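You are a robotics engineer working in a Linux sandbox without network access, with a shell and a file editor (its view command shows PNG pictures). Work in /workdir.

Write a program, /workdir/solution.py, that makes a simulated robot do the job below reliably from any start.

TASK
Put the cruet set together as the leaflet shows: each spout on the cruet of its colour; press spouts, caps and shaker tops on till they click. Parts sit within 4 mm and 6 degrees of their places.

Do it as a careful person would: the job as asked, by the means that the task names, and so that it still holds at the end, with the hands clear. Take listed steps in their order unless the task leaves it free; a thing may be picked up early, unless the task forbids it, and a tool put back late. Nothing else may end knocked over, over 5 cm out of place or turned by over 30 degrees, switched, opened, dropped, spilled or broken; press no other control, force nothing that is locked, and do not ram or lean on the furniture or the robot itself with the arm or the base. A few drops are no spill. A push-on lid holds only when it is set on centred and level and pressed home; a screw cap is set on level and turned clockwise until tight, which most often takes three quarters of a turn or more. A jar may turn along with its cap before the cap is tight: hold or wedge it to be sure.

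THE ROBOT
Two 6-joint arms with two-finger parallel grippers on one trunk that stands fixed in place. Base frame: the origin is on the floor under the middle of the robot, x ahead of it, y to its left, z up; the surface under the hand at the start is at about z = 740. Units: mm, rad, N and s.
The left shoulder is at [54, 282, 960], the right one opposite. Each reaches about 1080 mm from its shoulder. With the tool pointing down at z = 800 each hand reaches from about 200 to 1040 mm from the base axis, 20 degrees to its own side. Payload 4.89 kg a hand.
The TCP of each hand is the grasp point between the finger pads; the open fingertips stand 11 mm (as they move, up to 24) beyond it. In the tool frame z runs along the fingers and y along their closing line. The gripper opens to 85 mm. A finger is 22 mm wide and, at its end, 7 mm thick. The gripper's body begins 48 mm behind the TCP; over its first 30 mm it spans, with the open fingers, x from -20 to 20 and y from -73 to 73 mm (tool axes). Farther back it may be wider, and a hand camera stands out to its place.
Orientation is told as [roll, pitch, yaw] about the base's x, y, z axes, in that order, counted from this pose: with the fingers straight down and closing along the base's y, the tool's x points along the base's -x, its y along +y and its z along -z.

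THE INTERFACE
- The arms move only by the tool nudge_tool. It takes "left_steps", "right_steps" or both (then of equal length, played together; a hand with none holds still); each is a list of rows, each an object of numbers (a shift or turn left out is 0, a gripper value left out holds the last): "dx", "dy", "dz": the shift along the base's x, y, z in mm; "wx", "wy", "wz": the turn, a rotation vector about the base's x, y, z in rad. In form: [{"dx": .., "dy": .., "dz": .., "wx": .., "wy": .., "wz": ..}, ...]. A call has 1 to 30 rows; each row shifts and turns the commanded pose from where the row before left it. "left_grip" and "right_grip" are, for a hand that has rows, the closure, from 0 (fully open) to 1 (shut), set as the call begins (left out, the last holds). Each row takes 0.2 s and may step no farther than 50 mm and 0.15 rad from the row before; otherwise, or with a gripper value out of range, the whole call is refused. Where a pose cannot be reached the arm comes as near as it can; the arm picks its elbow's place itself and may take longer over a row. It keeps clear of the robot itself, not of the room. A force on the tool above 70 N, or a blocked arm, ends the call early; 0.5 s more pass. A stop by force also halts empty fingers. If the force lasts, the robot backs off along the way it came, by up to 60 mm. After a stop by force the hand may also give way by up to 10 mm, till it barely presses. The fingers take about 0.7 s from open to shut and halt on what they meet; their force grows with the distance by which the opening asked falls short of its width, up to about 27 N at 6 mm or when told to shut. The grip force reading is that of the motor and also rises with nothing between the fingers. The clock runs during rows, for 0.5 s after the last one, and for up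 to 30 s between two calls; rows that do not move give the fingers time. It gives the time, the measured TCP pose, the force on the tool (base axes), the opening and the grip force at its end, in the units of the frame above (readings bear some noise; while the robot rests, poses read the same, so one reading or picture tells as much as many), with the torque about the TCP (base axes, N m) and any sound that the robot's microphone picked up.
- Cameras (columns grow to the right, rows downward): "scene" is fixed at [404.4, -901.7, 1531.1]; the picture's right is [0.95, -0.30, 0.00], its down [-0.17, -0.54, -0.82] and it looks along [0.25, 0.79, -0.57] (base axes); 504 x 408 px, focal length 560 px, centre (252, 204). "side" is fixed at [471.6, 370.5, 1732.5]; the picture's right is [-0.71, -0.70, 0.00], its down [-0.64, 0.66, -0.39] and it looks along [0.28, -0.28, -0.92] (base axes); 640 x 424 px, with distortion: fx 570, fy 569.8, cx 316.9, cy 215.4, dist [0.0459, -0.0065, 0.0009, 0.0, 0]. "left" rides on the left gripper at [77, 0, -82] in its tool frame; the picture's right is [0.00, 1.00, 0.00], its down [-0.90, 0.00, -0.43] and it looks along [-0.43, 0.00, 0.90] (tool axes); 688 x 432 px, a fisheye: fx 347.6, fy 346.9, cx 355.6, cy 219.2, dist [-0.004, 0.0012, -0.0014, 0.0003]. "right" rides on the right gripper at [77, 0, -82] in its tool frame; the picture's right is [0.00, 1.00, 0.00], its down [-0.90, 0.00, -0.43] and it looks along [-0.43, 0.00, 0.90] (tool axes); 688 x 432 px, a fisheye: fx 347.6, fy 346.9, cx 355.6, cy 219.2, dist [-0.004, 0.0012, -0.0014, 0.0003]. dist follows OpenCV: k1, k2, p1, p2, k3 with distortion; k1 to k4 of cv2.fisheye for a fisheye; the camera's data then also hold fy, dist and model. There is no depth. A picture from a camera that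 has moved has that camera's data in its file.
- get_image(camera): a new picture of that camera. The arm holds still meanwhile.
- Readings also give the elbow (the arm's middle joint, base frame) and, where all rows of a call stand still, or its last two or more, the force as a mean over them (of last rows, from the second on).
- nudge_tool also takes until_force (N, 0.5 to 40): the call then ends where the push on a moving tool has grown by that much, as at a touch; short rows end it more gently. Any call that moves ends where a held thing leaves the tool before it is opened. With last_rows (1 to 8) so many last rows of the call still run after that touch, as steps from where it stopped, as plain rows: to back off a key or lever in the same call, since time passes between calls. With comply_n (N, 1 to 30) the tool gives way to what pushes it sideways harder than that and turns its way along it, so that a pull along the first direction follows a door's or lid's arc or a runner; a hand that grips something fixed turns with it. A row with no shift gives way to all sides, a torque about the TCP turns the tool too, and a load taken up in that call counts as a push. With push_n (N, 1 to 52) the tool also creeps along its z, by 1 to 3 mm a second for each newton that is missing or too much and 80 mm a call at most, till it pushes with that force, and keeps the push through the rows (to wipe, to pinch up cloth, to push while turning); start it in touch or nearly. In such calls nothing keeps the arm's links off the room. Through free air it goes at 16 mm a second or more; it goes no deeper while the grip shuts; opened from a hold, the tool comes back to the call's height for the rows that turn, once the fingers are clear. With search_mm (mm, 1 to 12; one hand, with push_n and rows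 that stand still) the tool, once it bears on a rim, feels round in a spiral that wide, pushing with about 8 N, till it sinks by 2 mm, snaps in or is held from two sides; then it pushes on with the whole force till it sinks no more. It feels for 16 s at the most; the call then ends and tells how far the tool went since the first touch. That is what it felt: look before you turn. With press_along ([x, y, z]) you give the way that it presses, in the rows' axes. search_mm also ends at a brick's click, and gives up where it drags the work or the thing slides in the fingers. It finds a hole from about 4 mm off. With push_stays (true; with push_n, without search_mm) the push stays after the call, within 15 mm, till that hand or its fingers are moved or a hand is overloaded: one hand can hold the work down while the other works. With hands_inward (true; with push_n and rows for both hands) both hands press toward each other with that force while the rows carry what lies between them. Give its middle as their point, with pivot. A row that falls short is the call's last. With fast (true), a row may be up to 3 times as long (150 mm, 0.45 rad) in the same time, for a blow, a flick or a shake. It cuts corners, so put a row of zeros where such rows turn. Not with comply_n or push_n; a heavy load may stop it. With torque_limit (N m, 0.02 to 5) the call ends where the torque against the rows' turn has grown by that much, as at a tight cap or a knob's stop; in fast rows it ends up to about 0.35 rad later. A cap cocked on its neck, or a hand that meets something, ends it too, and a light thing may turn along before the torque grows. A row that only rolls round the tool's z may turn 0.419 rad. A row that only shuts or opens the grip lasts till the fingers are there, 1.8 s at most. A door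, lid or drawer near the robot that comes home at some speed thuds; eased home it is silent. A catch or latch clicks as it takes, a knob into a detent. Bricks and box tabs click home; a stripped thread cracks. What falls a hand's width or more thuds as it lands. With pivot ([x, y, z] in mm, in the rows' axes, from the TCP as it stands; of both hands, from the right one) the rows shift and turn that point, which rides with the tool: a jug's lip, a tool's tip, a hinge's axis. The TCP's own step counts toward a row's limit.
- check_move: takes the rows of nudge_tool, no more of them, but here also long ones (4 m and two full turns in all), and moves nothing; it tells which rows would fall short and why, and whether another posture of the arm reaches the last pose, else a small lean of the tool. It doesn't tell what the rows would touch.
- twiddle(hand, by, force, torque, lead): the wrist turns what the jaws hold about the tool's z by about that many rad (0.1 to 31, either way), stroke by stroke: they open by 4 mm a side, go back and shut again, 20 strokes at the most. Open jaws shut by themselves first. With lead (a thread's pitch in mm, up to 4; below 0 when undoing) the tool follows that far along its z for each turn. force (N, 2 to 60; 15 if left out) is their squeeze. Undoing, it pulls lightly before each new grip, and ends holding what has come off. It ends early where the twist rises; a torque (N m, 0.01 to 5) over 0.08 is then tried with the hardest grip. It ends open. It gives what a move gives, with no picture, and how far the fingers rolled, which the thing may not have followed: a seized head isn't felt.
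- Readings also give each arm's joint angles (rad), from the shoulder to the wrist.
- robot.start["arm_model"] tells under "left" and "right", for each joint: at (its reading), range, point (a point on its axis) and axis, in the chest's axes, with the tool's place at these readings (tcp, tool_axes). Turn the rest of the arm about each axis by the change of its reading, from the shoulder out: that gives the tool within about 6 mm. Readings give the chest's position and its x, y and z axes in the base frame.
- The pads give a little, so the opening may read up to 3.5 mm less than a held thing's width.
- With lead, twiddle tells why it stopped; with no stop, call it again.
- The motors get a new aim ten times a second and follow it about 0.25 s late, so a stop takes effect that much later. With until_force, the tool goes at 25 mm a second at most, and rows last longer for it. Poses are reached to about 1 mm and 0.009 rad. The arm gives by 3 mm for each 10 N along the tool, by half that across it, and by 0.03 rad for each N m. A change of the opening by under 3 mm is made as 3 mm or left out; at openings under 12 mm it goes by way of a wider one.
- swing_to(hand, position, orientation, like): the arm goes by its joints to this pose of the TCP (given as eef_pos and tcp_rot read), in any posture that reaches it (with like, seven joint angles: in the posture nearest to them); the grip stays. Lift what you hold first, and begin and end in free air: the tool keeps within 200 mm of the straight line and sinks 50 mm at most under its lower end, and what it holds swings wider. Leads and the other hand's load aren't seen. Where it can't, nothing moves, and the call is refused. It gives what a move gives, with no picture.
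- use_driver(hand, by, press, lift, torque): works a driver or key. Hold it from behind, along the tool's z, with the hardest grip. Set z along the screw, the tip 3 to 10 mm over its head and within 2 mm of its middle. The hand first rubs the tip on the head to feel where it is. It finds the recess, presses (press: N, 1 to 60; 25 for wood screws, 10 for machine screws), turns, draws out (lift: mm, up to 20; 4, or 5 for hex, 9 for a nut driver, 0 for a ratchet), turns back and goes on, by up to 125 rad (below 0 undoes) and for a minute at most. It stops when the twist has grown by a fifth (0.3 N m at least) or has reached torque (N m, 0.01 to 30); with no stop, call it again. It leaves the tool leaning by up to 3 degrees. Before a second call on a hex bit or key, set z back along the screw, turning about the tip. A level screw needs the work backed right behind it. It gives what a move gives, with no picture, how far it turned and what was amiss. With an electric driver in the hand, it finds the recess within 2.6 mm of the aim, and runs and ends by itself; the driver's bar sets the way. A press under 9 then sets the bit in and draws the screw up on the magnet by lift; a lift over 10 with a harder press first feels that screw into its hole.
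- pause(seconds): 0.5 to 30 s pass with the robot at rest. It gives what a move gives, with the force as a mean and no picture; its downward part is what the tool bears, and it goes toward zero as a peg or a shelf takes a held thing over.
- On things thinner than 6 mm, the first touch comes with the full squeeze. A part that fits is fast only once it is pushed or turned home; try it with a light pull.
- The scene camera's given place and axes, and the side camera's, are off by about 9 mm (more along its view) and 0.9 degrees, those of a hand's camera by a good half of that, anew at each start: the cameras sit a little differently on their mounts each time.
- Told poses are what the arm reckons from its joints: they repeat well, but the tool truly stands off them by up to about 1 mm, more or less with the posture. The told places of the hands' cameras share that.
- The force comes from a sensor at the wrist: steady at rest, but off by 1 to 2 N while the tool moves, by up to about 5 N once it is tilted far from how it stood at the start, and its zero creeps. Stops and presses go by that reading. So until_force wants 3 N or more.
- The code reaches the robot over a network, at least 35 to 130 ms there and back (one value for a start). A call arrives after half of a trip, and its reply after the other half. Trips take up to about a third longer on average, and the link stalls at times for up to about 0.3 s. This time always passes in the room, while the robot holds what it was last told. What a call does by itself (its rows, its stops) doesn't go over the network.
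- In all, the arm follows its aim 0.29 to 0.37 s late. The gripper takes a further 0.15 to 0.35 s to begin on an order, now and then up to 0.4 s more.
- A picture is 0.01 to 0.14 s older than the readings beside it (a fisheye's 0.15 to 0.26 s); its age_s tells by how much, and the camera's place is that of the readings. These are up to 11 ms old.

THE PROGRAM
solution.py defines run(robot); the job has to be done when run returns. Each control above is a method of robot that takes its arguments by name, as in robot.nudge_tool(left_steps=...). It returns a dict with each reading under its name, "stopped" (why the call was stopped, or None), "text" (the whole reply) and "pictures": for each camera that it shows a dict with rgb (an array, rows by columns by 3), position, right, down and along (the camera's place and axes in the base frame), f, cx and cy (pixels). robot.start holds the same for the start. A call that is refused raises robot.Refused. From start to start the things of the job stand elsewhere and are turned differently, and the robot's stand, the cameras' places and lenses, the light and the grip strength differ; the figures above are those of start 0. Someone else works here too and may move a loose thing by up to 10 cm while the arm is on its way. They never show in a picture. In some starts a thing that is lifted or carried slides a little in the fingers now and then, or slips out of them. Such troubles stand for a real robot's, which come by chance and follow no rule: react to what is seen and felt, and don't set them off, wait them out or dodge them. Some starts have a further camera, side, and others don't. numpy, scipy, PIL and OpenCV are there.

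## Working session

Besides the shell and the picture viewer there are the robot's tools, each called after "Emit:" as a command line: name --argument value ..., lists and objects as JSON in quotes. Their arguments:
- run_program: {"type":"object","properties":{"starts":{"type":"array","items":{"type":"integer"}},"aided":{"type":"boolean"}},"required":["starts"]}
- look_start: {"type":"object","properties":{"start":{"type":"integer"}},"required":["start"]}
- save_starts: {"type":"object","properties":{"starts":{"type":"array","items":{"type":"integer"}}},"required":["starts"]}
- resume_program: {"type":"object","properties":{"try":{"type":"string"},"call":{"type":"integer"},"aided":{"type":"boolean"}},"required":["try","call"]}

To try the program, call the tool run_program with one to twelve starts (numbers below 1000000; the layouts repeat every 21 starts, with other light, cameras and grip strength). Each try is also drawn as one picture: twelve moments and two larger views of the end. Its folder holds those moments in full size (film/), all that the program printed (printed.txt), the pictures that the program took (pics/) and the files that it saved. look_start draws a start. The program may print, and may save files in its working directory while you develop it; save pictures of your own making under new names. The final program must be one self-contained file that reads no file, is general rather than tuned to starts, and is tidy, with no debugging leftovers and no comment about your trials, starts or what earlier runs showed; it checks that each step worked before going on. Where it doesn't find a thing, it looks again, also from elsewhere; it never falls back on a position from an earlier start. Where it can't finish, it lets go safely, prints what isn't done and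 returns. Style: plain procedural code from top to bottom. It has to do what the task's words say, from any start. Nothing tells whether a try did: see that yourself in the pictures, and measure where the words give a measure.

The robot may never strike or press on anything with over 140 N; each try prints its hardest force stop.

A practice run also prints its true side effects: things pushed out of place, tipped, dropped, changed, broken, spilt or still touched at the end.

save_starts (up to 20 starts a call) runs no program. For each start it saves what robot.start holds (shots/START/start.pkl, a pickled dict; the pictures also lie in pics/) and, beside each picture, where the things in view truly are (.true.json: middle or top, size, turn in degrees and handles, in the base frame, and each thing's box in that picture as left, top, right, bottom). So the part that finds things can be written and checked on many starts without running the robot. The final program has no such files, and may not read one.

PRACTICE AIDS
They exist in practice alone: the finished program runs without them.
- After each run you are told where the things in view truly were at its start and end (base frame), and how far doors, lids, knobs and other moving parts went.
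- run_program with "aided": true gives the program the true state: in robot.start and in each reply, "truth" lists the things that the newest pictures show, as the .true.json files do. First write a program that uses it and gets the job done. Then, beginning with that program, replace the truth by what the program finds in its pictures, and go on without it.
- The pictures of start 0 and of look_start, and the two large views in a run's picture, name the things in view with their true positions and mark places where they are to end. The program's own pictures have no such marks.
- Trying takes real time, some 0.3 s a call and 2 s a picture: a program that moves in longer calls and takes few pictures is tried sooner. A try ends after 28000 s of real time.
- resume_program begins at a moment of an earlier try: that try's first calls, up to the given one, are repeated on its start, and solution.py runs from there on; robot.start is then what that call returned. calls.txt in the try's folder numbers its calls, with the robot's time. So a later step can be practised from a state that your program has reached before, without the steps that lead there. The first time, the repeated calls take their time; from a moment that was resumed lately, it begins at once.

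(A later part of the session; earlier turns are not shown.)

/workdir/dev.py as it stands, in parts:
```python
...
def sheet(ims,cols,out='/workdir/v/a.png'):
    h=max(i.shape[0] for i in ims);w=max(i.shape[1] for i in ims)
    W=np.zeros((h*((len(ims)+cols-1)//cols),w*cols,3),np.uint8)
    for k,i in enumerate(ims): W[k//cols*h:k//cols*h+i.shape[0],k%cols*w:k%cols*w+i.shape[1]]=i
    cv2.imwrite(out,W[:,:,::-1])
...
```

```bash
cd /workdir && cat build.py && tail -5 src/b_vision.py && head -5 src/c_motion.py && python3 - <<'E'
import ast,re
s=open('solution.py').read()
t=ast.parse(s)
names=[n.name for n in t.body if isinstance(n,ast.FunctionDef)]
for n in t.body:
    if isinstance(n,ast.Assign):
        for x in ast.walk(n.targets[0]):
            if isinstance(x,ast.Name): names.append(x.id)
for n in names:
    if len(re.findall(r'\b'+n+r'\b',s))<2: print('unused',n)
# unused locals/args
for f in ast.walk(t):
    if isinstance(f,ast.FunctionDef):
        st={x.id for x in ast.walk(f) if isinstance(x,ast.Name) and isinstance(x.ctx,ast.Store)}|{a.arg for a in f.args.args}
        ld={x.id for x in ast.walk(f) if isinstance(x,ast.Name) and isinstance(x.ctx,ast.Load)}
        if st-ld-{'_'}: print(f.name, st-ld-{'_'})
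E
```

```text
import sys,glob,re
def source(dev):
    out=[];skip=False
    for f in sorted(glob.glob('/workdir/src/*.py')):
        for l in open(f):
            t=l.strip(); ind=l[:len(l)-len(l.lstrip())]
            if t=='#if dev': skip=not dev
            elif t=='#endif': skip=False
            elif skip: pass
            elif t.startswith('#log-truth '): out+=[f'{ind}logtruth({t[11:]})\n']*dev
            elif t.startswith('#log-search '): out+=[f'{ind}logsearch({t[12:]})\n']*dev
            elif t.startswith('#log '): out+=[f'{ind}log({t[5:]})\n']*dev
            else: out.append(l)
    return ''.join(out)
if __name__=='__main__':
    src=source(len(sys.argv)>1)
    for f in sys.argv[1:]: src+=open('/workdir/'+f).read()
    open('/workdir/solution.py','w').write(src.rstrip('\n')+'\n')
    compile(src,'s','exec')

def patch_scores(views, maps, points, size):
    """For points on level square grids: how clearly the maps of all views show a patch there. size is in cells."""
    return np.min([[cv2.GaussianBlur(flat, (0, 0), size) - cv2.GaussianBlur(flat, (0, 0), 2.5 * size)
                    for flat in sample(values, project(view, points))] for view, values in zip(views, maps)], axis=0)

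# ---------------------------------------------------------------- moving

def reading(name):
    return np.array(state['reply'][f"{state['hand']}_{name}"], float)
unused run
```

```bash
cd /workdir && nproc && cat t14.py | head -40; ls runs | tail -30
```

```text
2
# offline re-run of the first two surveys of logged runs: compares the parts found with the truth
from dev import *
import sys,time
VERB[0]=False
for D in sorted(d for r in sys.argv[1:] for d in glob.glob(f'runs/{r}*/')):
    if not os.path.exists(D+'v014.pkl'): continue
    n=next(k for k in range(7,20) if loadview(D,k)['state']['trays'])
    V=[loadview(D,k) for k in range(n,n+4)]
    state.update(V[0]['state']); state.update(loose=[],shades={},seated=[])
    it=iter(V); G['look_at']=lambda *a,**k: next(it); t0=time.time()
    for name,shapes in TRAYS.items(): survey(state['trays'][name]['place'],shapes)
    T={t['name']+str(t['place']):dict(name=t['name'],centre=t['place']) for t in truths(int(D.split('start')[1][:-1])%21) if 'stand' not in t['name']}
    bad=[]
    for t in T.values():
        nm=t['name'].replace('salt','white').replace('pepper','black'); sh=shape_of(nm)
        p=min([p for p in state['loose'] if p['shape']==sh],key=lambda p:apart(p['place'],t['centre']),default=None)
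        if not p or apart(p['place'],t['centre'])>3 or not upright(p) or (p['colour'] and p['colour'] not in nm): bad.append(nm)
    print(D[5:-1],len(state['loose']),len(T),bad,'min',{s:round(min([p['score'] for p in state['loose'] if p['shape']==s],default=0),2) for s in GRIPS},'%.0fs'%(time.time()-t0),flush=True)
029_start89
029_start90
029_start91
029_start92
030_start91
031_start89
032_start91
033_start89
034_start100
034_start101
034_start102
034_start103
034_start105
034_start93
034_start94
034_start95
034_start96
034_start97
034_start98
034_start99
035_start106
035_start107
035_start108
035_start109
035_start110
035_start111
036_start106
037_start107
038_start109
039_start110
```

```bash
cd /workdir && echo "" >> src/b_vision.py && python3 build.py && grep -n -B3 -- '-- moving' solution.py && timeout 550 python3 t14.py 034
```

```text
554-                    for flat in sample(values, project(view, points))] for view, values in zip(views, maps)], axis=0)
555-
556-
557:# ---------------------------------------------------------------- moving
034_start100 19 15 [] min {'short': 0.43, 'long': 0.49, 'bottle': 0.28, 'top': 0.35, 'spout': 0.24, 'cap': 0.29} 7s
034_start101 19 15 [] min {'short': 0.36, 'long': 0.45, 'bottle': 0.29, 'top': 0.29, 'spout': 0.29, 'cap': 0.3} 6s
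034_start102 19 15 [] min {'short': 0.43, 'long': 0.48, 'bottle': 0.29, 'top': 0.33, 'spout': 0.28, 'cap': 0.23} 7s
034_start103 19 15 [] min {'short': 0.41, 'long': 0.43, 'bottle': 0.28, 'top': 0.3, 'spout': 0.25, 'cap': 0.37} 7s
034_start105 19 15 [] min {'short': 0.45, 'long': 0.48, 'bottle': 0.32, 'top': 0.29, 'spout': 0.25, 'cap': 0.39} 7s
034_start93 19 15 [] min {'short': 0.44, 'long': 0.44, 'bottle': 0.32, 'top': 0.42, 'spout': 0.25, 'cap': 0.33} 7s
034_start94 19 15 [] min {'short': 0.42, 'long': 0.42, 'bottle': 0.27, 'top': 0.41, 'spout': 0.22, 'cap': 0.39} 7s
034_start95 19 15 [] min {'short': 0.42, 'long': 0.43, 'bottle': 0.28, 'top': 0.33, 'spout': 0.22, 'cap': 0.37} 7s
034_start96 19 15 [] min {'short': 0.37, 'long': 0.45, 'bottle': 0.31, 'top': 0.33, 'spout': 0.26, 'cap': 0.34} 7s
034_start97 19 15 [] min {'short': 0.39, 'long': 0.41, 'bottle': 0.28, 'top': 0.22, 'spout': 0.27, 'cap': 0.41} 7s
034_start98 19 15 [] min {'short': 0.41, 'long': 0.46, 'bottle': 0.23, 'top': 0.3, 'spout': 0.28, 'cap': 0.29} 7s
034_start99 19 15 [] min {'short': 0.44, 'long': 0.46, 'bottle': 0.31, 'top': 0.33, 'spout': 0.27, 'cap': 0.33} 7s
```

Emit:
run_program --starts '[20,41,112,113,114,115,116,117,118,119,120,121]' --aided false

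```text
start 20: the program ran to its end; ended at 806 s after 459 calls; force stops 0; side effects: none; picture: runs/040_start20/film.png
truly, at the start (base frame, mm): marble cruet stand middle [505.0, 527.0, 763.0], turned 177.0 degrees; short divider middle [466.0, 822.0, 761.0], turned -97.0 degrees; short divider middle [520.0, 816.0, 761.0], turned -97.0 degrees; long divider middle [575.0, 809.0, 761.0], turned -97.0 degrees; brown soy cruet middle [563.0, 313.0, 788.0], turned -94.0 degrees; blue vinegar cruet middle [557.0, 233.0, 788.0], turned -94.0 degrees; yellow patis cruet middle [551.0, 154.0, 788.0], turned -94.0 degrees; red ketchup cruet middle [483.0, 319.0, 788.0], turned -94.0 degrees; square salt shaker middle [490.0, 219.0, 788.0], turned 173.0 degrees; square pepper shaker middle [472.0, 159.0, 788.0], turned -94.0 degrees; brown cruet spout middle [329.0, 202.0, 760.0], turned 51.0 degrees; white spout cap middle [367.0, 909.0, 752.0], turned -97.0 degrees; blue cruet spout middle [379.0, 333.0, 760.0], turned -94.0 degrees; white spout cap middle [361.0, 859.0, 752.0], turned -97.0 degrees; yellow cruet spout middle [402.0, 147.0, 760.0], turned 137.0 degrees; white spout cap middle [356.0, 810.0, 752.0], turned -97.0 degrees
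truly, at the end (base frame, mm): marble cruet stand middle [505.0, 527.0, 763.0], turned 177.0 degrees; short divider middle [533.0, 525.0, 769.0], turned -93.0 degrees; short divider middle [477.0, 529.0, 769.0], turned -93.0 degrees; long divider middle [505.0, 527.0, 769.0], turned 177.0 degrees; brown soy cruet middle [560.0, 496.0, 796.0], turned -93.0 degrees; blue vinegar cruet middle [448.0, 502.0, 796.0], turned -3.0 degrees; yellow patis cruet middle [562.0, 552.0, 796.0], turned -4.0 degrees; red ketchup cruet middle [451.0, 558.0, 796.0], turned -93.0 degrees; square salt shaker middle [507.0, 555.0, 796.0], turned 177.0 degrees; square pepper shaker middle [504.0, 499.0, 796.0], turned -3.0 degrees; brown cruet spout middle [560.0, 496.0, 844.0], turned 93.0 degrees; white spout cap middle [451.0, 558.0, 858.0], turned -126.0 degrees; blue cruet spout middle [448.0, 502.0, 844.0], turned -66.0 degrees; white spout cap middle [562.0, 552.0, 858.0], turned -135.0 degrees; yellow cruet spout middle [562.0, 552.0, 844.0], turned 178.0 degrees; white spout cap middle [448.0, 502.0, 858.0], turned -129.0 degrees
The cruet set is put together.

start 41: the program ran to its end; ended at 573 s after 356 calls; force stops 0; side effects: none; picture: runs/040_start41/film.png
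truly, at the start (base frame, mm): marble cruet stand middle [505.0, 526.0, 763.0], turned 177.0 degrees; short divider middle [466.0, 822.0, 761.0], turned -97.0 degrees; short divider middle [521.0, 815.0, 761.0], turned -97.0 degrees; long divider middle [575.0, 809.0, 761.0], turned -97.0 degrees; brown soy cruet middle [563.0, 313.0, 788.0], turned -94.0 degrees; blue vinegar cruet middle [557.0, 233.0, 788.0], turned -94.0 degrees; yellow patis cruet middle [551.0, 153.0, 788.0], turned -94.0 degrees; red ketchup cruet middle [483.0, 319.0, 788.0], turned -94.0 degrees; square salt shaker middle [490.0, 219.0, 788.0], turned 173.0 degrees; square pepper shaker middle [472.0, 159.0, 788.0], turned -94.0 degrees; brown cruet spout middle [329.0, 202.0, 760.0], turned 51.0 degrees; white spout cap middle [368.0, 909.0, 752.0], turned -97.0 degrees; blue cruet spout middle [379.0, 333.0, 760.0], turned -94.0 degrees; white spout cap middle [362.0, 859.0, 752.0], turned -97.0 degrees; yellow cruet spout middle [402.0, 147.0, 760.0], turned 137.0 degrees; white spout cap middle [356.0, 810.0, 752.0], turned -97.0 degrees
truly, at the end (base frame, mm): marble cruet stand middle [505.0, 526.0, 763.0], turned 177.0 degrees; short divider middle [533.0, 525.0, 769.0], turned -94.0 degrees; short divider middle [477.0, 528.0, 769.0], turned -94.0 degrees; long divider middle [505.0, 526.0, 769.0], turned 177.0 degrees; brown soy cruet middle [559.0, 496.0, 796.0], turned -94.0 degrees; blue vinegar cruet middle [446.0, 501.0, 796.0], turned -93.0 degrees; yellow patis cruet middle [563.0, 551.0, 796.0], turned -3.0 degrees; red ketchup cruet middle [452.0, 559.0, 796.0], turned -94.0 degrees; square salt shaker middle [507.0, 554.0, 796.0], turned 177.0 degrees; square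 pepper shaker middle [504.0, 499.0, 796.0], turned -4.0 degrees; brown cruet spout middle [559.0, 496.0, 844.0], turned 91.0 degrees; white spout cap middle [452.0, 559.0, 858.0], turned -130.0 degrees; blue cruet spout middle [446.0, 501.0, 844.0], turned -64.0 degrees; white spout cap middle [563.0, 551.0, 858.0], turned -130.0 degrees; yellow cruet spout middle [563.0, 551.0, 844.0], turned 179.0 degrees; white spout cap middle [446.0, 501.0, 858.0], turned -129.0 degrees
The cruet set is put together.

start 112: the program ran to its end; ended at 589 s after 377 calls; force stops 0; side effects: none; picture: runs/040_start112/film.png
truly, at the start (base frame, mm): marble cruet stand middle [805.0, 136.0, 763.0], turned -151.0 degrees; short divider middle [1010.0, 379.0, 761.0], turned -125.0 degrees; short divider middle [1055.0, 348.0, 761.0], turned -125.0 degrees; long divider middle [1100.0, 316.0, 761.0], turned -125.0 degrees; brown soy cruet middle [700.0, -39.0, 788.0], turned -133.0 degrees; blue vinegar cruet middle [645.0, -97.0, 788.0], turned -133.0 degrees; yellow patis cruet middle [590.0, -156.0, 788.0], turned -133.0 degrees; red ketchup cruet middle [642.0, 16.0, 788.0], turned -133.0 degrees; square salt shaker middle [587.0, -42.0, 788.0], turned -133.0 degrees; square pepper shaker middle [532.0, -101.0, 788.0], turned -133.0 degrees; brown cruet spout middle [491.0, 8.0, 760.0], turned -133.0 degrees; white spout cap middle [964.0, 502.0, 752.0], turned -125.0 degrees; blue cruet spout middle [570.0, 93.0, 760.0], turned -133.0 degrees; white spout cap middle [936.0, 462.0, 752.0], turned -125.0 degrees; yellow cruet spout middle [472.0, -80.0, 760.0], turned 58.0 degrees; white spout cap middle [907.0, 421.0, 752.0], turned -125.0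 degrees
truly, at the end (base frame, mm): marble cruet stand middle [805.0, 136.0, 763.0], turned -151.0 degrees; short divider middle [780.0, 123.0, 769.0], turned 119.0 degrees; short divider middle [830.0, 149.0, 769.0], turned -62.0 degrees; long divider middle [805.0, 135.0, 769.0], turned -152.0 degrees; brown soy cruet middle [743.0, 133.0, 796.0], turned -152.0 degrees; blue vinegar cruet middle [840.0, 187.0, 796.0], turned -63.0 degrees; yellow patis cruet middle [770.0, 84.0, 796.0], turned -151.0 degrees; red ketchup cruet middle [868.0, 139.0, 796.0], turned -151.0 degrees; square salt shaker middle [818.0, 111.0, 796.0], turned -151.0 degrees; square pepper shaker middle [792.0, 160.0, 796.0], turned -151.0 degrees; brown cruet spout middle [743.0, 133.0, 844.0], turned -105.0 degrees; white spout cap middle [868.0, 139.0, 858.0], turned -157.0 degrees; blue cruet spout middle [840.0, 187.0, 844.0], turned -130.0 degrees; white spout cap middle [770.0, 84.0, 858.0], turned -157.0 degrees; yellow cruet spout middle [770.0, 84.0, 844.0], turned 87.0 degrees; white spout cap middle [840.0, 187.0, 858.0], turned -143.0 degrees
The cruet set is put together.

start 113: the program ran to its end; ended at 624 s after 386 calls; force stops 0; side effects: none; picture: runs/040_start113/film.png
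truly, at the start (base frame, mm): marble cruet stand middle [800.0, 58.0, 763.0], turned 121.0 degrees; short divider middle [1013.0, 295.0, 761.0], turned -140.0 degrees; short divider middle [1048.0, 252.0, 761.0], turned -140.0 degrees; long divider middle [1083.0, 210.0, 761.0], turned -140.0 degrees; brown soy cruet middle [705.0, -112.0, 788.0], turned -130.0 degrees; blue vinegar cruet middle [653.0, -173.0, 788.0], turned -130.0 degrees; yellow patis cruet middle [601.0, -234.0, 788.0], turned -130.0 degrees; red ketchup cruet middle [644.0, -60.0, 788.0], turned -130.0 degrees; square salt shaker middle [592.0, -121.0, 788.0], turned -130.0 degrees; square pepper shaker middle [540.0, -182.0, 788.0], turned -130.0 degrees; brown cruet spout middle [494.0, -75.0, 760.0], turned -130.0 degrees; white spout cap middle [1002.0, 426.0, 752.0], turned -140.0 degrees; blue cruet spout middle [569.0, 13.0, 760.0], turned -130.0 degrees; white spout cap middle [963.0, 394.0, 752.0], turned -140.0 degrees; yellow cruet spout middle [456.0, -119.0, 760.0], turned -130.0 degrees; white spout cap middle [925.0, 362.0, 752.0], turned -140.0 degrees
truly, at the end (base frame, mm): marble cruet stand middle [800.0, 58.0, 763.0], turned 121.0 degrees; short divider middle [814.0, 34.0, 769.0], turned -149.0 degrees; short divider middle [786.0, 82.0, 769.0], turned -149.0 degrees; long divider middle [800.0, 58.0, 769.0], turned -58.0 degrees; brown soy cruet middle [806.0, -4.0, 796.0], turned -148.0 degrees; blue vinegar cruet middle [747.0, 91.0, 796.0], turned -148.0 degrees; yellow patis cruet middle [853.0, 26.0, 796.0], turned -58.0 degrees; red ketchup cruet middle [795.0, 121.0, 796.0], turned -149.0 degrees; square salt shaker middle [824.0, 72.0, 796.0], turned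 -148.0 degrees; square pepper shaker middle [776.0, 43.0, 796.0], turned -149.0 degrees; brown cruet spout middle [806.0, -4.0, 844.0], turned -144.0 degrees; white spout cap middle [795.0, 121.0, 858.0], turned -169.0 degrees; blue cruet spout middle [747.0, 91.0, 844.0], turned -109.0 degrees; white spout cap middle [853.0, 26.0, 858.0], turned -168.0 degrees; yellow cruet spout middle [853.0, 26.0, 844.0], turned -99.0 degrees; white spout cap middle [747.0, 91.0, 858.0], turned -147.0 degrees
The cruet set is put together.

start 114: the program ran to its end; ended at 596 s after 386 calls; force stops 0; side effects: none; picture: runs/040_start114/film.png
truly, at the start (base frame, mm): marble cruet stand middle [824.0, -20.0, 763.0], turned -64.0 degrees; short divider middle [1023.0, 247.0, 761.0], turned -138.0 degrees; short divider middle [1060.0, 206.0, 761.0], turned -138.0 degrees; long divider middle [1097.0, 165.0, 761.0], turned -138.0 degrees; brown soy cruet middle [692.0, -171.0, 788.0], turned -131.0 degrees; blue vinegar cruet middle [639.0, -232.0, 788.0], turned -131.0 degrees; yellow patis cruet middle [587.0, -292.0, 788.0], turned -131.0 degrees; red ketchup cruet middle [631.0, -119.0, 788.0], turned -131.0 degrees; square salt shaker middle [579.0, -179.0, 788.0], turned -131.0 degrees; square pepper shaker middle [526.0, -240.0, 788.0], turned -131.0 degrees; brown cruet spout middle [480.0, -133.0, 760.0], turned -131.0 degrees; white spout cap middle [1006.0, 377.0, 752.0], turned -138.0 degrees; blue cruet spout middle [556.0, -45.0, 760.0], turned -131.0 degrees; white spout cap middle [969.0, 344.0, 752.0], turned -138.0 degrees; yellow cruet spout middle [426.0, -180.0, 760.0], turned -36.0 degrees; white spout cap middle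 [932.0, 310.0, 752.0], turned -138.0 degrees
truly, at the end (base frame, mm): marble cruet stand middle [824.0, -20.0, 763.0], turned -64.0 degrees; short divider middle [836.0, -45.0, 769.0], turned -154.0 degrees; short divider middle [812.0, 5.0, 769.0], turned -154.0 degrees; long divider middle [824.0, -20.0, 769.0], turned 116.0 degrees; brown soy cruet middle [823.0, -83.0, 796.0], turned -154.0 degrees; blue vinegar cruet middle [774.0, 19.0, 796.0], turned -154.0 degrees; yellow patis cruet middle [873.0, -59.0, 796.0], turned -64.0 degrees; red ketchup cruet middle [825.0, 44.0, 796.0], turned -155.0 degrees; square salt shaker middle [849.0, -8.0, 796.0], turned -64.0 degrees; square pepper shaker middle [799.0, -33.0, 796.0], turned -155.0 degrees; brown cruet spout middle [823.0, -83.0, 844.0], turned -105.0 degrees; white spout cap middle [825.0, 44.0, 858.0], turned -158.0 degrees; blue cruet spout middle [774.0, 19.0, 844.0], turned -104.0 degrees; white spout cap middle [873.0, -59.0, 858.0], turned -159.0 degrees; yellow cruet spout middle [873.0, -59.0, 844.0], turned -11.0 degrees; white spout cap middle [774.0, 19.0, 858.0], turned -156.0 degrees
The cruet set is put together.

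start 115: the program ran to its end; ended at 668 s after 418 calls; force stops 0; side effects: none; picture: runs/040_start115/film.png
truly, at the start (base frame, mm): marble cruet stand middle [733.0, 73.0, 763.0], turned -152.0 degrees; short divider middle [991.0, 239.0, 761.0], turned -136.0 degrees; short divider middle [1029.0, 199.0, 761.0], turned -136.0 degrees; long divider middle [1068.0, 160.0, 761.0], turned -136.0 degrees; brown soy cruet middle [663.0, -151.0, 788.0], turned -136.0 degrees; blue vinegar cruet middle [606.0, -207.0, 788.0], turned -136.0 degrees; yellow patis cruet middle [549.0, -263.0, 788.0], turned -136.0 degrees; red ketchup cruet middle [607.0, -94.0, 788.0], turned -136.0 degrees; square salt shaker middle [572.0, -152.0, 788.0], turned 144.0 degrees; square pepper shaker middle [493.0, -206.0, 788.0], turned -136.0 degrees; brown cruet spout middle [456.0, -95.0, 760.0], turned -136.0 degrees; white spout cap middle [970.0, 369.0, 752.0], turned -136.0 degrees; blue cruet spout middle [539.0, -14.0, 760.0], turned -136.0 degrees; white spout cap middle [934.0, 334.0, 752.0], turned -136.0 degrees; yellow cruet spout middle [395.0, -130.0, 760.0], turned -134.0 degrees; white spout cap middle [898.0, 299.0, 752.0], turned -136.0 degrees
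truly, at the end (base frame, mm): marble cruet stand middle [733.0, 73.0, 763.0], turned -152.0 degrees; short divider middle [708.0, 60.0, 769.0], turned 118.0 degrees; short divider middle [758.0, 87.0, 769.0], turned 118.0 degrees; long divider middle [733.0, 73.0, 769.0], turned -152.0 degrees; brown soy cruet middle [671.0, 73.0, 796.0], turned -60.0 degrees; blue vinegar cruet middle [770.0, 124.0, 796.0], turned -151.0 degrees; yellow patis cruet middle [697.0, 22.0, 796.0], turned -152.0 degrees; red ketchup cruet middle [797.0, 75.0, 796.0], turned -152.0 degrees; square salt shaker middle [746.0, 49.0, 796.0], turned 118.0 degrees; square pepper shaker middle [720.0, 98.0, 796.0], turned -152.0 degrees; brown cruet spout middle [671.0, 73.0, 844.0], turned -105.0 degrees; white spout cap middle [797.0, 75.0, 858.0], turned -152.0 degrees; blue cruet spout middle [770.0, 124.0, 844.0], turned -121.0 degrees; white spout cap middle [697.0, 22.0, 858.0], turned -168.0 degrees; yellow cruet spout middle [697.0, 22.0, 844.0], turned -106.0 degrees; white spout cap middle [770.0, 124.0, 858.0], turned -150.0 degrees
The cruet set is put together.

start 116: the program ran to its end; ended at 611 s after 346 calls; force stops 0; side effects: none; picture: runs/040_start116/film.png
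truly, at the start (base frame, mm): marble cruet stand middle [778.0, 175.0, 763.0], turned -30.0 degrees; short divider middle [1034.0, 376.0, 761.0], turned -133.0 degrees; short divider middle [1074.0, 339.0, 761.0], turned -133.0 degrees; long divider middle [1115.0, 301.0, 761.0], turned -133.0 degrees; brown soy cruet middle [731.0, -47.0, 788.0], turned -128.0 degrees; blue vinegar cruet middle [663.0, -101.0, 788.0], turned 42.0 degrees; yellow patis cruet middle [633.0, -174.0, 788.0], turned -128.0 degrees; red ketchup cruet middle [668.0, 2.0, 788.0], turned -128.0 degrees; square salt shaker middle [594.0, -47.0, 788.0], turned 14.0 degrees; square pepper shaker middle [570.0, -124.0, 788.0], turned -128.0 degrees; brown cruet spout middle [518.0, -20.0, 760.0], turned -128.0 degrees; white spout cap middle [1005.0, 504.0, 752.0], turned -133.0 degrees; blue cruet spout middle [590.0, 72.0, 760.0], turned -128.0 degrees; white spout cap middle [971.0, 467.0, 752.0], turned -133.0 degrees; yellow cruet spout middle [497.0, -101.0, 760.0], turned -2.0 degrees; white spout cap middle [937.0, 431.0, 752.0], turned -133.0 degrees
truly, at the end (base frame, mm): marble cruet stand middle [778.0, 175.0, 763.0], turned -30.0 degrees; short divider middle [802.0, 162.0, 769.0], turned -120.0 degrees; short divider middle [753.0, 189.0, 769.0], turned -119.0 degrees; long divider middle [777.0, 175.0, 769.0], turned -30.0 degrees; brown soy cruet middle [813.0, 123.0, 796.0], turned -119.0 degrees; blue vinegar cruet middle [715.0, 179.0, 796.0], turned 60.0 degrees; yellow patis cruet middle [840.0, 172.0, 796.0], turned -120.0 degrees; red ketchup cruet middle [743.0, 227.0, 796.0], turned -120.0 degrees; square salt shaker middle [791.0, 200.0, 796.0], turned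 59.0 degrees; square pepper shaker middle [764.0, 151.0, 796.0], turned -120.0 degrees; brown cruet spout middle [813.0, 123.0, 844.0], turned -112.0 degrees; white spout cap middle [1006.0, 503.0, 752.0], turned -133.0 degrees; blue cruet spout middle [715.0, 179.0, 844.0], turned -113.0 degrees; white spout cap middle [971.0, 467.0, 752.0], turned -133.0 degrees; yellow cruet spout middle [840.0, 172.0, 844.0], turned 43.0 degrees; white spout cap middle [937.0, 430.0, 752.0], turned -133.0 degrees
Not done: brown spout cap, blue spout cap, yellow spout cap, red spout cap.

start 117: the program ran to its end; ended at 728 s after 434 calls; force stops 0; side effects: none; picture: runs/040_start117/film.png
truly, at the start (base frame, mm): marble cruet stand middle [764.0, 96.0, 763.0], turned -139.0 degrees; short divider middle [997.0, 276.0, 761.0], turned -137.0 degrees; short divider middle [1034.0, 236.0, 761.0], turned -137.0 degrees; long divider middle [1071.0, 195.0, 761.0], turned -137.0 degrees; brown soy cruet middle [718.0, -127.0, 788.0], turned -136.0 degrees; blue vinegar cruet middle [660.0, -162.0, 788.0], turned 138.0 degrees; yellow patis cruet middle [603.0, -238.0, 788.0], turned -136.0 degrees; red ketchup cruet middle [663.0, -69.0, 788.0], turned -136.0 degrees; square salt shaker middle [605.0, -125.0, 788.0], turned -136.0 degrees; square pepper shaker middle [489.0, -135.0, 788.0], turned 138.0 degrees; brown cruet spout middle [512.0, -69.0, 760.0], turned -136.0 degrees; white spout cap middle [979.0, 406.0, 752.0], turned -137.0 degrees; blue cruet spout middle [596.0, 11.0, 760.0], turned -136.0 degrees; white spout cap middle [942.0, 373.0, 752.0], turned -137.0 degrees; yellow cruet spout middle [442.0, -86.0, 760.0], turned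 -80.0 degrees; white spout cap middle [905.0, 339.0, 752.0], turned -137.0 degrees
truly, at the end (base frame, mm): marble cruet stand middle [764.0, 96.0, 763.0], turned -139.0 degrees; short divider middle [743.0, 78.0, 769.0], turned 130.0 degrees; short divider middle [786.0, 114.0, 769.0], turned -50.0 degrees; long divider middle [765.0, 96.0, 769.0], turned -139.0 degrees; brown soy cruet middle [704.0, 81.0, 796.0], turned -139.0 degrees; blue vinegar cruet middle [790.0, 154.0, 796.0], turned 130.0 degrees; yellow patis cruet middle [741.0, 38.0, 796.0], turned -139.0 degrees; red ketchup cruet middle [825.0, 111.0, 796.0], turned -140.0 degrees; square salt shaker middle [783.0, 74.0, 796.0], turned -138.0 degrees; square pepper shaker middle [747.0, 117.0, 796.0], turned 130.0 degrees; brown cruet spout middle [704.0, 81.0, 844.0], turned -110.0 degrees; white spout cap middle [825.0, 111.0, 858.0], turned -158.0 degrees; blue cruet spout middle [790.0, 154.0, 844.0], turned -125.0 degrees; white spout cap middle [741.0, 38.0, 858.0], turned -158.0 degrees; yellow cruet spout middle [741.0, 38.0, 844.0], turned -55.0 degrees; white spout cap middle [790.0, 154.0, 858.0], turned -157.0 degrees
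The cruet set is put together.

start 118: the program ran to its end; ended at 680 s after 403 calls; force stops 0; side effects: none; picture: runs/040_start118/film.png
truly, at the start (base frame, mm): marble cruet stand middle [548.0, 509.0, 763.0], turned 175.0 degrees; short divider middle [511.0, 822.0, 761.0], turned -97.0 degrees; short divider middle [566.0, 815.0, 761.0], turned -97.0 degrees; long divider middle [620.0, 808.0, 761.0], turned -97.0 degrees; brown soy cruet middle [573.0, 312.0, 788.0], turned -92.0 degrees; blue vinegar cruet middle [571.0, 232.0, 788.0], turned -92.0 degrees; yellow patis cruet middle [568.0, 152.0, 788.0], turned -92.0 degrees; red ketchup cruet middle [493.0, 314.0, 788.0], turned -92.0 degrees; square salt shaker middle [491.0, 234.0, 788.0], turned -92.0 degrees; square pepper shaker middle [498.0, 151.0, 788.0], turned -161.0 degrees; brown cruet spout middle [385.0, 209.0, 760.0], turned -92.0 degrees; white spout cap middle [414.0, 910.0, 752.0], turned -97.0 degrees; blue cruet spout middle [389.0, 325.0, 760.0], turned -92.0 degrees; white spout cap middle [407.0, 860.0, 752.0], turned -97.0 degrees; yellow cruet spout middle [365.0, 145.0, 760.0], turned 33.0 degrees; white spout cap middle [401.0, 811.0, 752.0], turned -97.0 degrees
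truly, at the end (base frame, mm): marble cruet stand middle [548.0, 509.0, 763.0], turned 175.0 degrees; short divider middle [576.0, 507.0, 769.0], turned -95.0 degrees; short divider middle [520.0, 512.0, 769.0], turned -95.0 degrees; long divider middle [548.0, 509.0, 769.0], turned 175.0 degrees; brown soy cruet middle [602.0, 477.0, 796.0], turned -95.0 degrees; blue vinegar cruet middle [490.0, 486.0, 796.0], turned -94.0 degrees; yellow patis cruet middle [606.0, 533.0, 796.0], turned -5.0 degrees; red ketchup cruet middle [495.0, 542.0, 796.0], turned -95.0 degrees; square salt shaker middle [550.0, 537.0, 796.0], turned 0.0 degrees; square pepper shaker middle [547.0, 481.0, 796.0], turned -95.0 degrees; brown cruet spout middle [602.0, 477.0, 844.0], turned -52.0 degrees; white spout cap middle [495.0, 542.0, 858.0], turned -135.0 degrees; blue cruet spout middle [490.0, 486.0, 844.0], turned -81.0 degrees; white spout cap middle [606.0, 533.0, 858.0], turned -132.0 degrees; yellow cruet spout middle [606.0, 533.0, 844.0], turned 87.0 degrees; white spout cap middle [490.0, 486.0, 858.0], turned -132.0 degrees
The cruet set is put together.

start 119: the program ran to its end; ended at 550 s after 348 calls; force stops 0; side effects: none; picture: runs/040_start119/film.png
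truly, at the start (base frame, mm): marble cruet stand middle [486.0, 563.0, 763.0], turned -24.0 degrees; short divider middle [450.0, 878.0, 761.0], turned -95.0 degrees; short divider middle [504.0, 874.0, 761.0], turned -95.0 degrees; long divider middle [559.0, 869.0, 761.0], turned -95.0 degrees; brown soy cruet middle [528.0, 369.0, 788.0], turned -90.0 degrees; blue vinegar cruet middle [527.0, 289.0, 788.0], turned -90.0 degrees; yellow patis cruet middle [536.0, 221.0, 788.0], turned 110.0 degrees; red ketchup cruet middle [448.0, 369.0, 788.0], turned -90.0 degrees; square salt shaker middle [447.0, 289.0, 788.0], turned -90.0 degrees; square pepper shaker middle [447.0, 209.0, 788.0], turned -90.0 degrees; brown cruet spout middle [309.0, 189.0, 760.0], turned -109.0 degrees; white spout cap middle [348.0, 963.0, 752.0], turned -95.0 degrees; blue cruet spout middle [343.0, 377.0, 760.0], turned -90.0 degrees; white spout cap middle [344.0, 913.0, 752.0], turned -95.0 degrees; yellow cruet spout middle [378.0, 205.0, 760.0], turned 128.0 degrees; white spout cap middle [340.0, 863.0, 752.0], turned -95.0 degrees
truly, at the end (base frame, mm): marble cruet stand middle [486.0, 563.0, 763.0], turned -24.0 degrees; short divider middle [512.0, 551.0, 769.0], turned -114.0 degrees; short divider middle [461.0, 574.0, 769.0], turned -115.0 degrees; long divider middle [486.0, 563.0, 769.0], turned 155.0 degrees; brown soy cruet middle [525.0, 514.0, 796.0], turned -114.0 degrees; blue vinegar cruet middle [425.0, 562.0, 796.0], turned -25.0 degrees; yellow patis cruet middle [549.0, 566.0, 796.0], turned 155.0 degrees; red ketchup cruet middle [448.0, 611.0, 796.0], turned -24.0 degrees; square salt shaker middle [498.0, 589.0, 796.0], turned -25.0 degrees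; square pepper shaker middle [475.0, 538.0, 796.0], turned -24.0 degrees; brown cruet spout middle [525.0, 514.0, 844.0], turned -103.0 degrees; white spout cap middle [448.0, 611.0, 858.0], turned -120.0 degrees; blue cruet spout middle [425.0, 562.0, 844.0], turned -70.0 degrees; white spout cap middle [549.0, 566.0, 858.0], turned -135.0 degrees; yellow cruet spout middle [549.0, 566.0, 844.0], turned 178.0 degrees; white spout cap middle [425.0, 562.0, 858.0], turned -119.0 degrees
The cruet set is put together.

start 120: the program ran to its end; ended at 608 s after 383 calls; force stops 0; side effects: none; picture: runs/040_start120/film.png
truly, at the start (base frame, mm): marble cruet stand middle [787.0, -67.0, 763.0], turned 146.0 degrees; short divider middle [959.0, 182.0, 761.0], turned -157.0 degrees; short divider middle [981.0, 131.0, 761.0], turned -157.0 degrees; long divider middle [1003.0, 81.0, 761.0], turned -157.0 degrees; brown soy cruet middle [689.0, -219.0, 788.0], turned -134.0 degrees; blue vinegar cruet middle [633.0, -277.0, 788.0], turned -134.0 degrees; yellow patis cruet middle [594.0, -342.0, 788.0], turned -134.0 degrees; red ketchup cruet middle [631.0, -164.0, 788.0], turned -134.0 degrees; square salt shaker middle [576.0, -221.0, 788.0], turned -134.0 degrees; square pepper shaker middle [518.0, -261.0, 788.0], turned 132.0 degrees; brown cruet spout middle [480.0, -169.0, 760.0], turned -134.0 degrees; white spout cap middle [985.0, 311.0, 752.0], turned -157.0 degrees; blue cruet spout middle [561.0, -86.0, 760.0], turned -134.0 degrees; white spout cap middle [939.0, 291.0, 752.0], turned -157.0 degrees; yellow cruet spout middle [440.0, -211.0, 760.0], turned -134.0 degrees; white spout cap middle [893.0, 271.0,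 752.0], turned -157.0 degrees
truly, at the end (base frame, mm): marble cruet stand middle [787.0, -67.0, 763.0], turned 146.0 degrees; short divider middle [810.0, -83.0, 769.0], turned -124.0 degrees; short divider middle [764.0, -51.0, 769.0], turned -124.0 degrees; long divider middle [786.0, -67.0, 769.0], turned 146.0 degrees; brown soy cruet middle [817.0, -122.0, 796.0], turned -125.0 degrees; blue vinegar cruet middle [725.0, -59.0, 796.0], turned -124.0 degrees; yellow patis cruet middle [850.0, -76.0, 796.0], turned -125.0 degrees; red ketchup cruet middle [757.0, -12.0, 796.0], turned -125.0 degrees; square salt shaker middle [803.0, -44.0, 796.0], turned -124.0 degrees; square pepper shaker middle [771.0, -90.0, 796.0], turned 145.0 degrees; brown cruet spout middle [817.0, -122.0, 844.0], turned -156.0 degrees; white spout cap middle [757.0, -12.0, 858.0], turned -177.0 degrees; blue cruet spout middle [725.0, -59.0, 844.0], turned -123.0 degrees; white spout cap middle [850.0, -76.0, 858.0], turned -177.0 degrees; yellow cruet spout middle [850.0, -76.0, 844.0], turned -110.0 degrees; white spout cap middle [725.0, -59.0, 858.0], turned 169.0 degrees
The cruet set is put together.

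start 121: the program ran to its end; ended at 606 s after 400 calls; force stops 0; side effects: none; picture: runs/040_start121/film.png
truly, at the start (base frame, mm): marble cruet stand middle [755.0, 72.0, 763.0], turned 132.0 degrees; short divider middle [966.0, 332.0, 761.0], turned -124.0 degrees; short divider middle [1012.0, 302.0, 761.0], turned -124.0 degrees; long divider middle [1058.0, 271.0, 761.0], turned -124.0 degrees; brown soy cruet middle [686.0, -85.0, 788.0], turned -135.0 degrees; blue vinegar cruet middle [629.0, -141.0, 788.0], turned -135.0 degrees; yellow patis cruet middle [573.0, -198.0, 788.0], turned -135.0 degrees; red ketchup cruet middle [629.0, -28.0, 788.0], turned -135.0 degrees; square salt shaker middle [573.0, -85.0, 788.0], turned -135.0 degrees; square pepper shaker middle [515.0, -132.0, 788.0], turned 40.0 degrees; brown cruet spout middle [460.0, -28.0, 760.0], turned 151.0 degrees; white spout cap middle [918.0, 454.0, 752.0], turned -124.0 degrees; blue cruet spout middle [560.0, 51.0, 760.0], turned -135.0 degrees; white spout cap middle [890.0, 413.0, 752.0], turned -124.0 degrees; yellow cruet spout middle [448.0, -107.0, 760.0], turned -75.0 degrees; white spout cap middle [862.0, 371.0, 752.0], turned -124.0 degrees
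truly, at the end (base frame, mm): marble cruet stand middle [756.0, 72.0, 763.0], turned 132.0 degrees; short divider middle [774.0, 51.0, 769.0], turned -138.0 degrees; short divider middle [737.0, 93.0, 769.0], turned -138.0 degrees; long divider middle [755.0, 72.0, 769.0], turned 132.0 degrees; brown soy cruet middle [772.0, 11.0, 796.0], turned -139.0 degrees; blue vinegar cruet middle [698.0, 96.0, 796.0], turned -138.0 degrees; yellow patis cruet middle [813.0, 49.0, 796.0], turned -138.0 degrees; red ketchup cruet middle [740.0, 132.0, 796.0], turned -139.0 degrees; square salt shaker middle [776.0, 91.0, 796.0], turned -139.0 degrees; square pepper shaker middle [735.0, 53.0, 796.0], turned 42.0 degrees; brown cruet spout middle [772.0, 11.0, 844.0], turned 162.0 degrees; white spout cap middle [740.0, 132.0, 858.0], turned -144.0 degrees; blue cruet spout middle [698.0, 96.0, 844.0], turned -138.0 degrees; white spout cap middle [813.0, 49.0, 858.0], turned -144.0 degrees; yellow cruet spout middle [813.0, 49.0, 844.0], turned -49.0 degrees; white spout cap middle [698.0, 96.0, 858.0], turned -154.0 degrees
The cruet set is put together.
```

```bash
cd /workdir && cp solution.py solution_0040.py && cp -r src src_0040 && ls runs/040_start116 runs/040_start116/pics | head -30; ls runs/040_start116/pics | wc -l; tail -40 runs/040_start116/calls.txt | cut -c1-220
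```

```text
runs/040_start116:
calls.txt
film
film.png
pics
printed.txt
solution.py

runs/040_start116/pics:
000_left.json
000_left.png
000_right.json
000_right.png
000_scene.json
000_scene.png
000_side.json
000_side.png
004_left.json
004_left.png
007_left.json
007_left.png
009_left.json
009_left.png
012_left.json
012_left.png
014_left.json
014_left.png
017_left.json
017_left.png
020_left.json
170
307 480.7 s get_image
308 483.6 s nudge_tool
309 483.6 s get_image
310 497.2 s nudge_tool
311 497.3 s get_image
312 500.2 s nudge_tool
313 500.2 s get_image
314 512.2 s nudge_tool
315 512.3 s get_image
316 515.2 s nudge_tool
317 515.2 s get_image
318 519.1 s nudge_tool
319 519.2 s get_image
320 523.2 s nudge_tool
321 523.2 s get_image
322 526.1 s nudge_tool
323 526.2 s get_image
324 530.1 s nudge_tool
325 530.1 s get_image
326 535.3 s nudge_tool
327 535.4 s get_image
328 538.2 s nudge_tool
329 538.3 s get_image
330 555.5 s nudge_tool
331 555.6 s get_image
332 558.5 s nudge_tool
333 558.5 s get_image
334 572.7 s nudge_tool
335 572.8 s get_image
336 575.7 s nudge_tool
337 575.8 s get_image
338 590.5 s nudge_tool
339 590.5 s get_image
340 593.4 s nudge_tool
341 593.5 s get_image
342 606.2 s nudge_tool
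343 606.2 s get_image
344 609.1 s nudge_tool
345 609.2 s get_image
346 610.6 s nudge_tool
```

View /workdir/runs/040_start116/film.png

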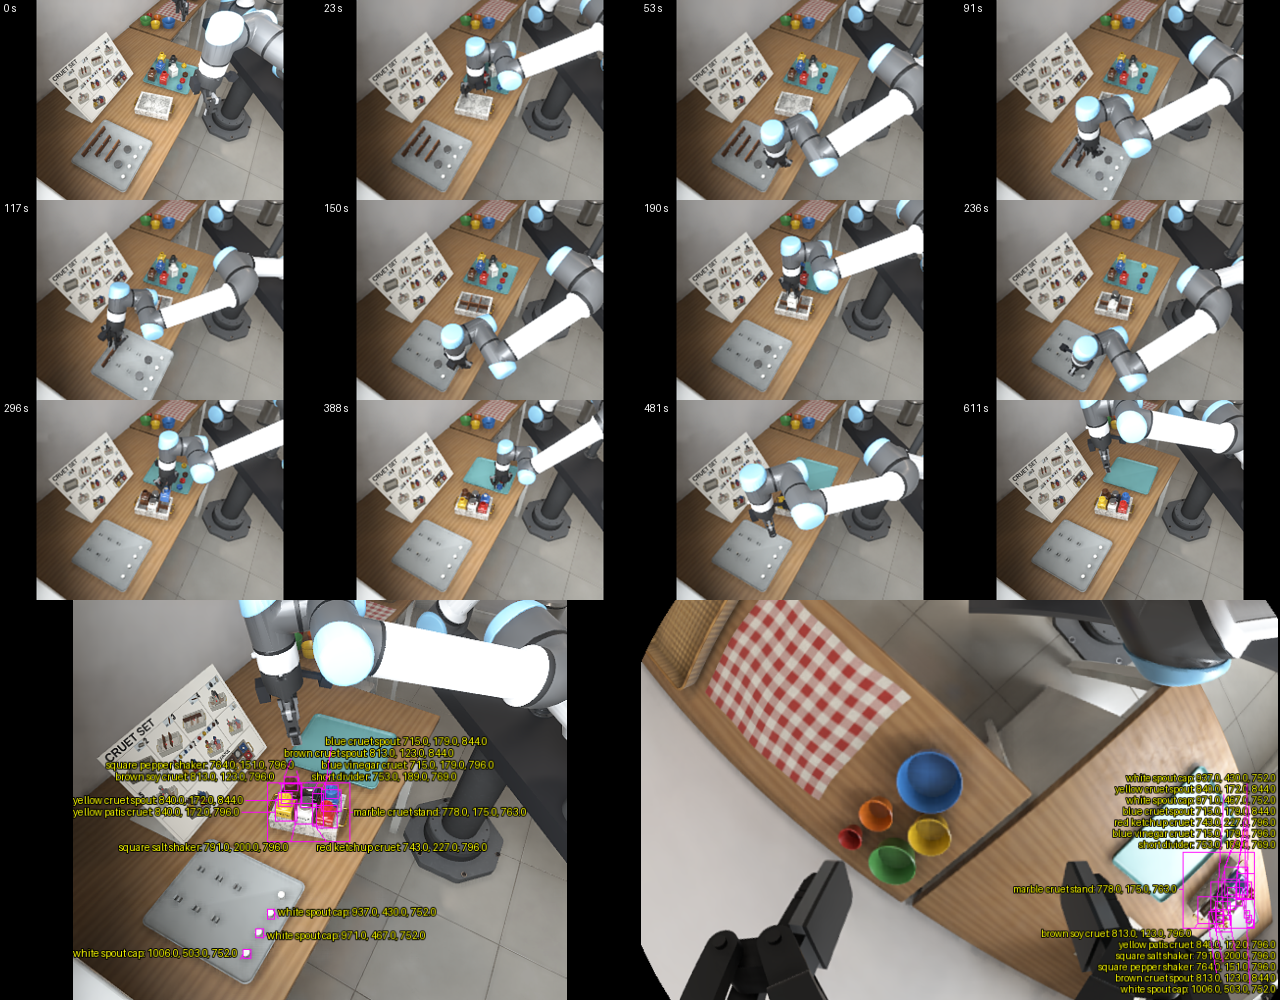

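```bash
cd /workdir && sed -n 285,308p runs/040_start116/calls.txt | tr '\n' ';'; ls runs/040_start116/pics | grep png | tr '\n' ' '; cat dev.py | head -60; cat hooks.py
```

```text
285 451.1 s nudge_tool;286 453.0 s nudge_tool;287 454.2 s nudge_tool;288 457.7 s nudge_tool;289 457.8 s get_image;290 459.9 s nudge_tool;291 461.9 s nudge_tool;292 462.8 s nudge_tool;293 463.6 s nudge_tool;294 464.5 s nudge_tool;295 465.8 s nudge_tool;296 467.7 s nudge_tool;297 467.7 s get_image;298 469.6 s nudge_tool;299 470.5 s nudge_tool;300 471.8 s nudge_tool;301 473.0 s nudge_tool;302 473.9 s nudge_tool;303 474.8 s nudge_tool;304 475.6 s nudge_tool;305 476.5 s nudge_tool;306 480.6 s nudge_tool;307 480.7 s get_image;308 483.6 s nudge_tool;000_left.png 000_right.png 000_scene.png 000_side.png 004_left.png 007_left.png 009_left.png 012_left.png 014_left.png 017_left.png 020_left.png 022_left.png 025_left.png 028_left.png 030_left.png 040_left.png 048_left.png 050_left.png 056_left.png 060_left.png 067_left.png 070_left.png 076_left.png 078_left.png 086_left.png 088_left.png 094_left.png 096_left.png 106_left.png 108_left.png 116_left.png 121_left.png 124_left.png 131_left.png 136_left.png 139_left.png 145_left.png 154_left.png 165_left.png 172_left.png 181_left.png 192_left.png 198_left.png 204_left.png 206_left.png 213_left.png 218_left.png 220_left.png 227_left.png 232_left.png 235_left.png 241_left.png 247_left.png 249_left.png 255_left.png 264_left.png 274_left.png 281_left.png 288_left.png 298_left.png 304_left.png 313_left.png 323_left.png 330_left.png 338_left.png 349_left.png 351_left.png 353_left.png 355_left.png 358_left.png 360_left.png 362_left.png 364_left.png 366_left.png 368_left.png 370_left.png 372_left.png 375_left.png 377_left.png 379_left.png 381_left.png 384_left.png 386_left.png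 388_left.png 390_left.png import glob,pickle,json,os,numpy as np,cv2
from build import source as _src
def source(): return _src(True)
def log(*a): print(*a)
G={'__name__':'sol'}
G['log']=lambda *a: VERB[0] and print(*a)
VERB=[True]
G['logsearch']=G['logtruth']=lambda *a: None
G['show']=lambda f: f"{f['shape']} {f['place']} yaw {np.degrees(G['yaw_of'](f['axes'])):.1f} score {f['score']:.2f} n {f.get('count')}"
exec(compile(source(),'sol','exec'),G)
globals().update({k:v for k,v in G.items() if not k.startswith('__')})
state['mount']=np.zeros(6)
def oldview(f):
    p=pickle.load(open(f,'rb'));l=p['last']
    return make_view({k:v for k,v in p.items() if k not in('last','reply')},l['left_eef_pos'],l['left_gripper_width'])
def draw(view,things,scale=2,mask=False,crop=None):
    im=cv2.resize(view['rgb'],None,fx=scale,fy=scale,interpolation=cv2.INTER_CUBIC)
    if mask:
        m=cv2.resize(clear_mask(view),None,fx=scale,fy=scale)>.5
        cs,_=cv2.findContours(m.astype(np.uint8),cv2.RETR_LIST,cv2.CHAIN_APPROX_NONE);cv2.drawContours(im,cs,-1,(0,255,0),1)
    for t in things:
        pts,_=outline(view,t,t.get('others',()))
        for u in project(view,t['place']+pts@t['axes'].T): cv2.circle(im,tuple(np.round(((u+.5)*scale-.5)*16).astype(int)),14,(255,0,255),-1,cv2.LINE_AA,4)
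    if crop is not None:
        c=np.round(project(view,crop[0])*scale).astype(int);h=crop[1]*scale
        im=cv2.getRectSubPix(im,(2*h,2*h),(float(c[0]),float(c[1])))
    return im
def sheet(ims,cols,out='/workdir/v/a.png'):
    h=max(i.shape[0] for i in ims);w=max(i.shape[1] for i in ims)
    W=np.zeros((h*((len(ims)+cols-1)//cols),w*cols,3),np.uint8)
    for k,i in enumerate(ims): W[k//cols*h:k//cols*h+i.shape[0],k%cols*w:k%cols*w+i.shape[1]]=i
    cv2.imwrite(out,W[:,:,::-1])
def lastrun(start=None): return sorted(glob.glob('/workdir/runs/*_start'+('*' if start is None else str(start))))[-1]+'/'
def loadview(D,n):
    d=pickle.load(open(f'{D}v{n:03d}.pkl','rb'));d['rgb']=cv2.imread(f'{D}v{n:03d}.png')[:,:,::-1].copy()
    d['image']=with_strong_hues(d['rgb']);d['n']=n
    return d
np.set_printoptions(precision=2,suppress=True,linewidth=170)

def shot(k,cam):
    s=pickle.load(open(f'/workdir/shots/{k}/start.pkl','rb'))
    return make_view(s['pictures'][cam],s[cam+'_eef_pos'],85.2)
SH={'stand':'stand','short':'short','long':'long','spout cap':'cap','spout':'spout','cruet':'bottle','shaker':'bottle'}
def shape_of(name): return [v for k,v in SH.items() if k in name][0]
def truths(k):
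    T={}
    for f in glob.glob(f'/workdir/shots/{k}/pics/*.true.json'):
        for t in json.load(open(f))['things']: T[(t['name'],tuple(t['centre']))]=thing(shape_of(t['name']),[*t['centre'][:2],t['foot_top_z'][0]],spin(np.radians(t['yaw'])),name=t['name'])
    return list(T.values())

# ---- DEV HOOKS
import pickle as _pk, time as _tm, copy as _cp
np.set_printoptions(precision=2,suppress=True,linewidth=250)
_LOG=open('log.txt','w'); _N={'v':0,'c':0}
def log(*a): print(re_.sub(r'np.float\d+\(([^)]*)\)',lambda m:'%.2f'%float(m[1]),' '.join(map(str,a))),file=_LOG,flush=True)
import re as re_
def _snap(): return {k:v for k,v in state.items() if k not in('robot','reply')}
_send=send
def send(rows,**o):
    ok=_send(rows,**o); r=state['reply']; h=state['hand']; _N['c']+=(len(rows)+29)//30
    extra=[l for l in r['text'].split('\n') if not l.startswith(('t:','left_','right_','chest','left joints','right joints','stops so far'))]
    ex=' | '.join(extra).replace("the force on the tool changed by as much as was asked; the commanded pose now lies on the row's line, as far along as the tool got",'TOUCH').replace(' (left hand)','')
    d=np.sum(rows,0); o={k:round(v,2) if isinstance(v,float) else v for k,v in o.items()}
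    log(f"  #{_N['c']} {'R ' if h=='right' else ''}t={r['t']} n={len(rows)} d={np.round(d[:3],1)} {o if o else ''} p={r[h+'_eef_pos']} F={r[h+'_wrist_force']} w={r[h+'_gripper_width']} {ex}".replace(', ',','))
    return ok
_look=look
def look():
    v=_look(); _N['v']+=1; _N['c']+=1
    d={k:x for k,x in v.items() if k not in('image','rgb','clear')}; d['mount']=state['mount']; d['truth']=state['reply'].get('truth'); d['state']=_snap(); d['call']=_N['c']
    _pk.dump(d,open(f"v{_N['v']:03d}.pkl",'wb')); cv2.imwrite(f"v{_N['v']:03d}.png",v['rgb'][:,:,::-1])
    v['n']=_N['v']
    log(f"  #{_N['c']} VIEW {_N['v']}")
    return v
def logtruth(step):
    h=state['held']
    if h:
        p,ax=measured_pose(); e=dict(h,place=p+ax@h['place'],axes=ax@h['axes'])
        for t in state['reply'].get('truth',[]):
            if np.linalg.norm(np.array(t['centre'])-middle_of(e))<11: log('   TRUTH',t['name'],t['centre'],t['yaw'],'tilt',t['tilt'],'off',ax.T@(t['centre']-middle_of(e)))
def show(f): return f"{f['shape']} {f['place']} yaw {np.degrees(yaw_of(f['axes'])):.1f} score {f['score']:.2f} n {f.get('count')}"
def _truth(shape,p):
    keys={'short':'short','long':'long','cap':'spout cap','spout':'cruet spout','top':'shaker top'}
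    return [(t['name'][:12],t['centre'],t['tilt']) for t in state['reply'].get('truth',[]) if (keys[shape] in t['name'] if shape in keys else t['name'].endswith(('cruet','shaker'))) and (t['tilt']>3 or apart(t['centre'],p)<60)]
def logsearch(kind,place): log('SURVEYED',place,_truth(kind[0],place))
```

```bash
cd /workdir && python3 - <<'E'
from dev import *
D='runs/040_start116/pics/'
sheet([cv2.imread(D+f'{n}_left.png')[:,:,::-1] for n in ('028','030','349','351')],2)
print(open(D+'349_left.json').read())
E
```

```text
{"position": [856.7, 371.0, 1038.9], "right": [-0.0945, 0.9955, 0.002], "down": [0.9206, 0.0866, 0.3809], "along": [0.3789, 0.0378, -0.9246], "f": 347.6, "cx": 355.6, "cy": 219.2, "fy": 346.9, "dist": [-0.004, 0.0012, -0.0014, 0.0003], "model": "fisheye", "age_s": 0.222}
```

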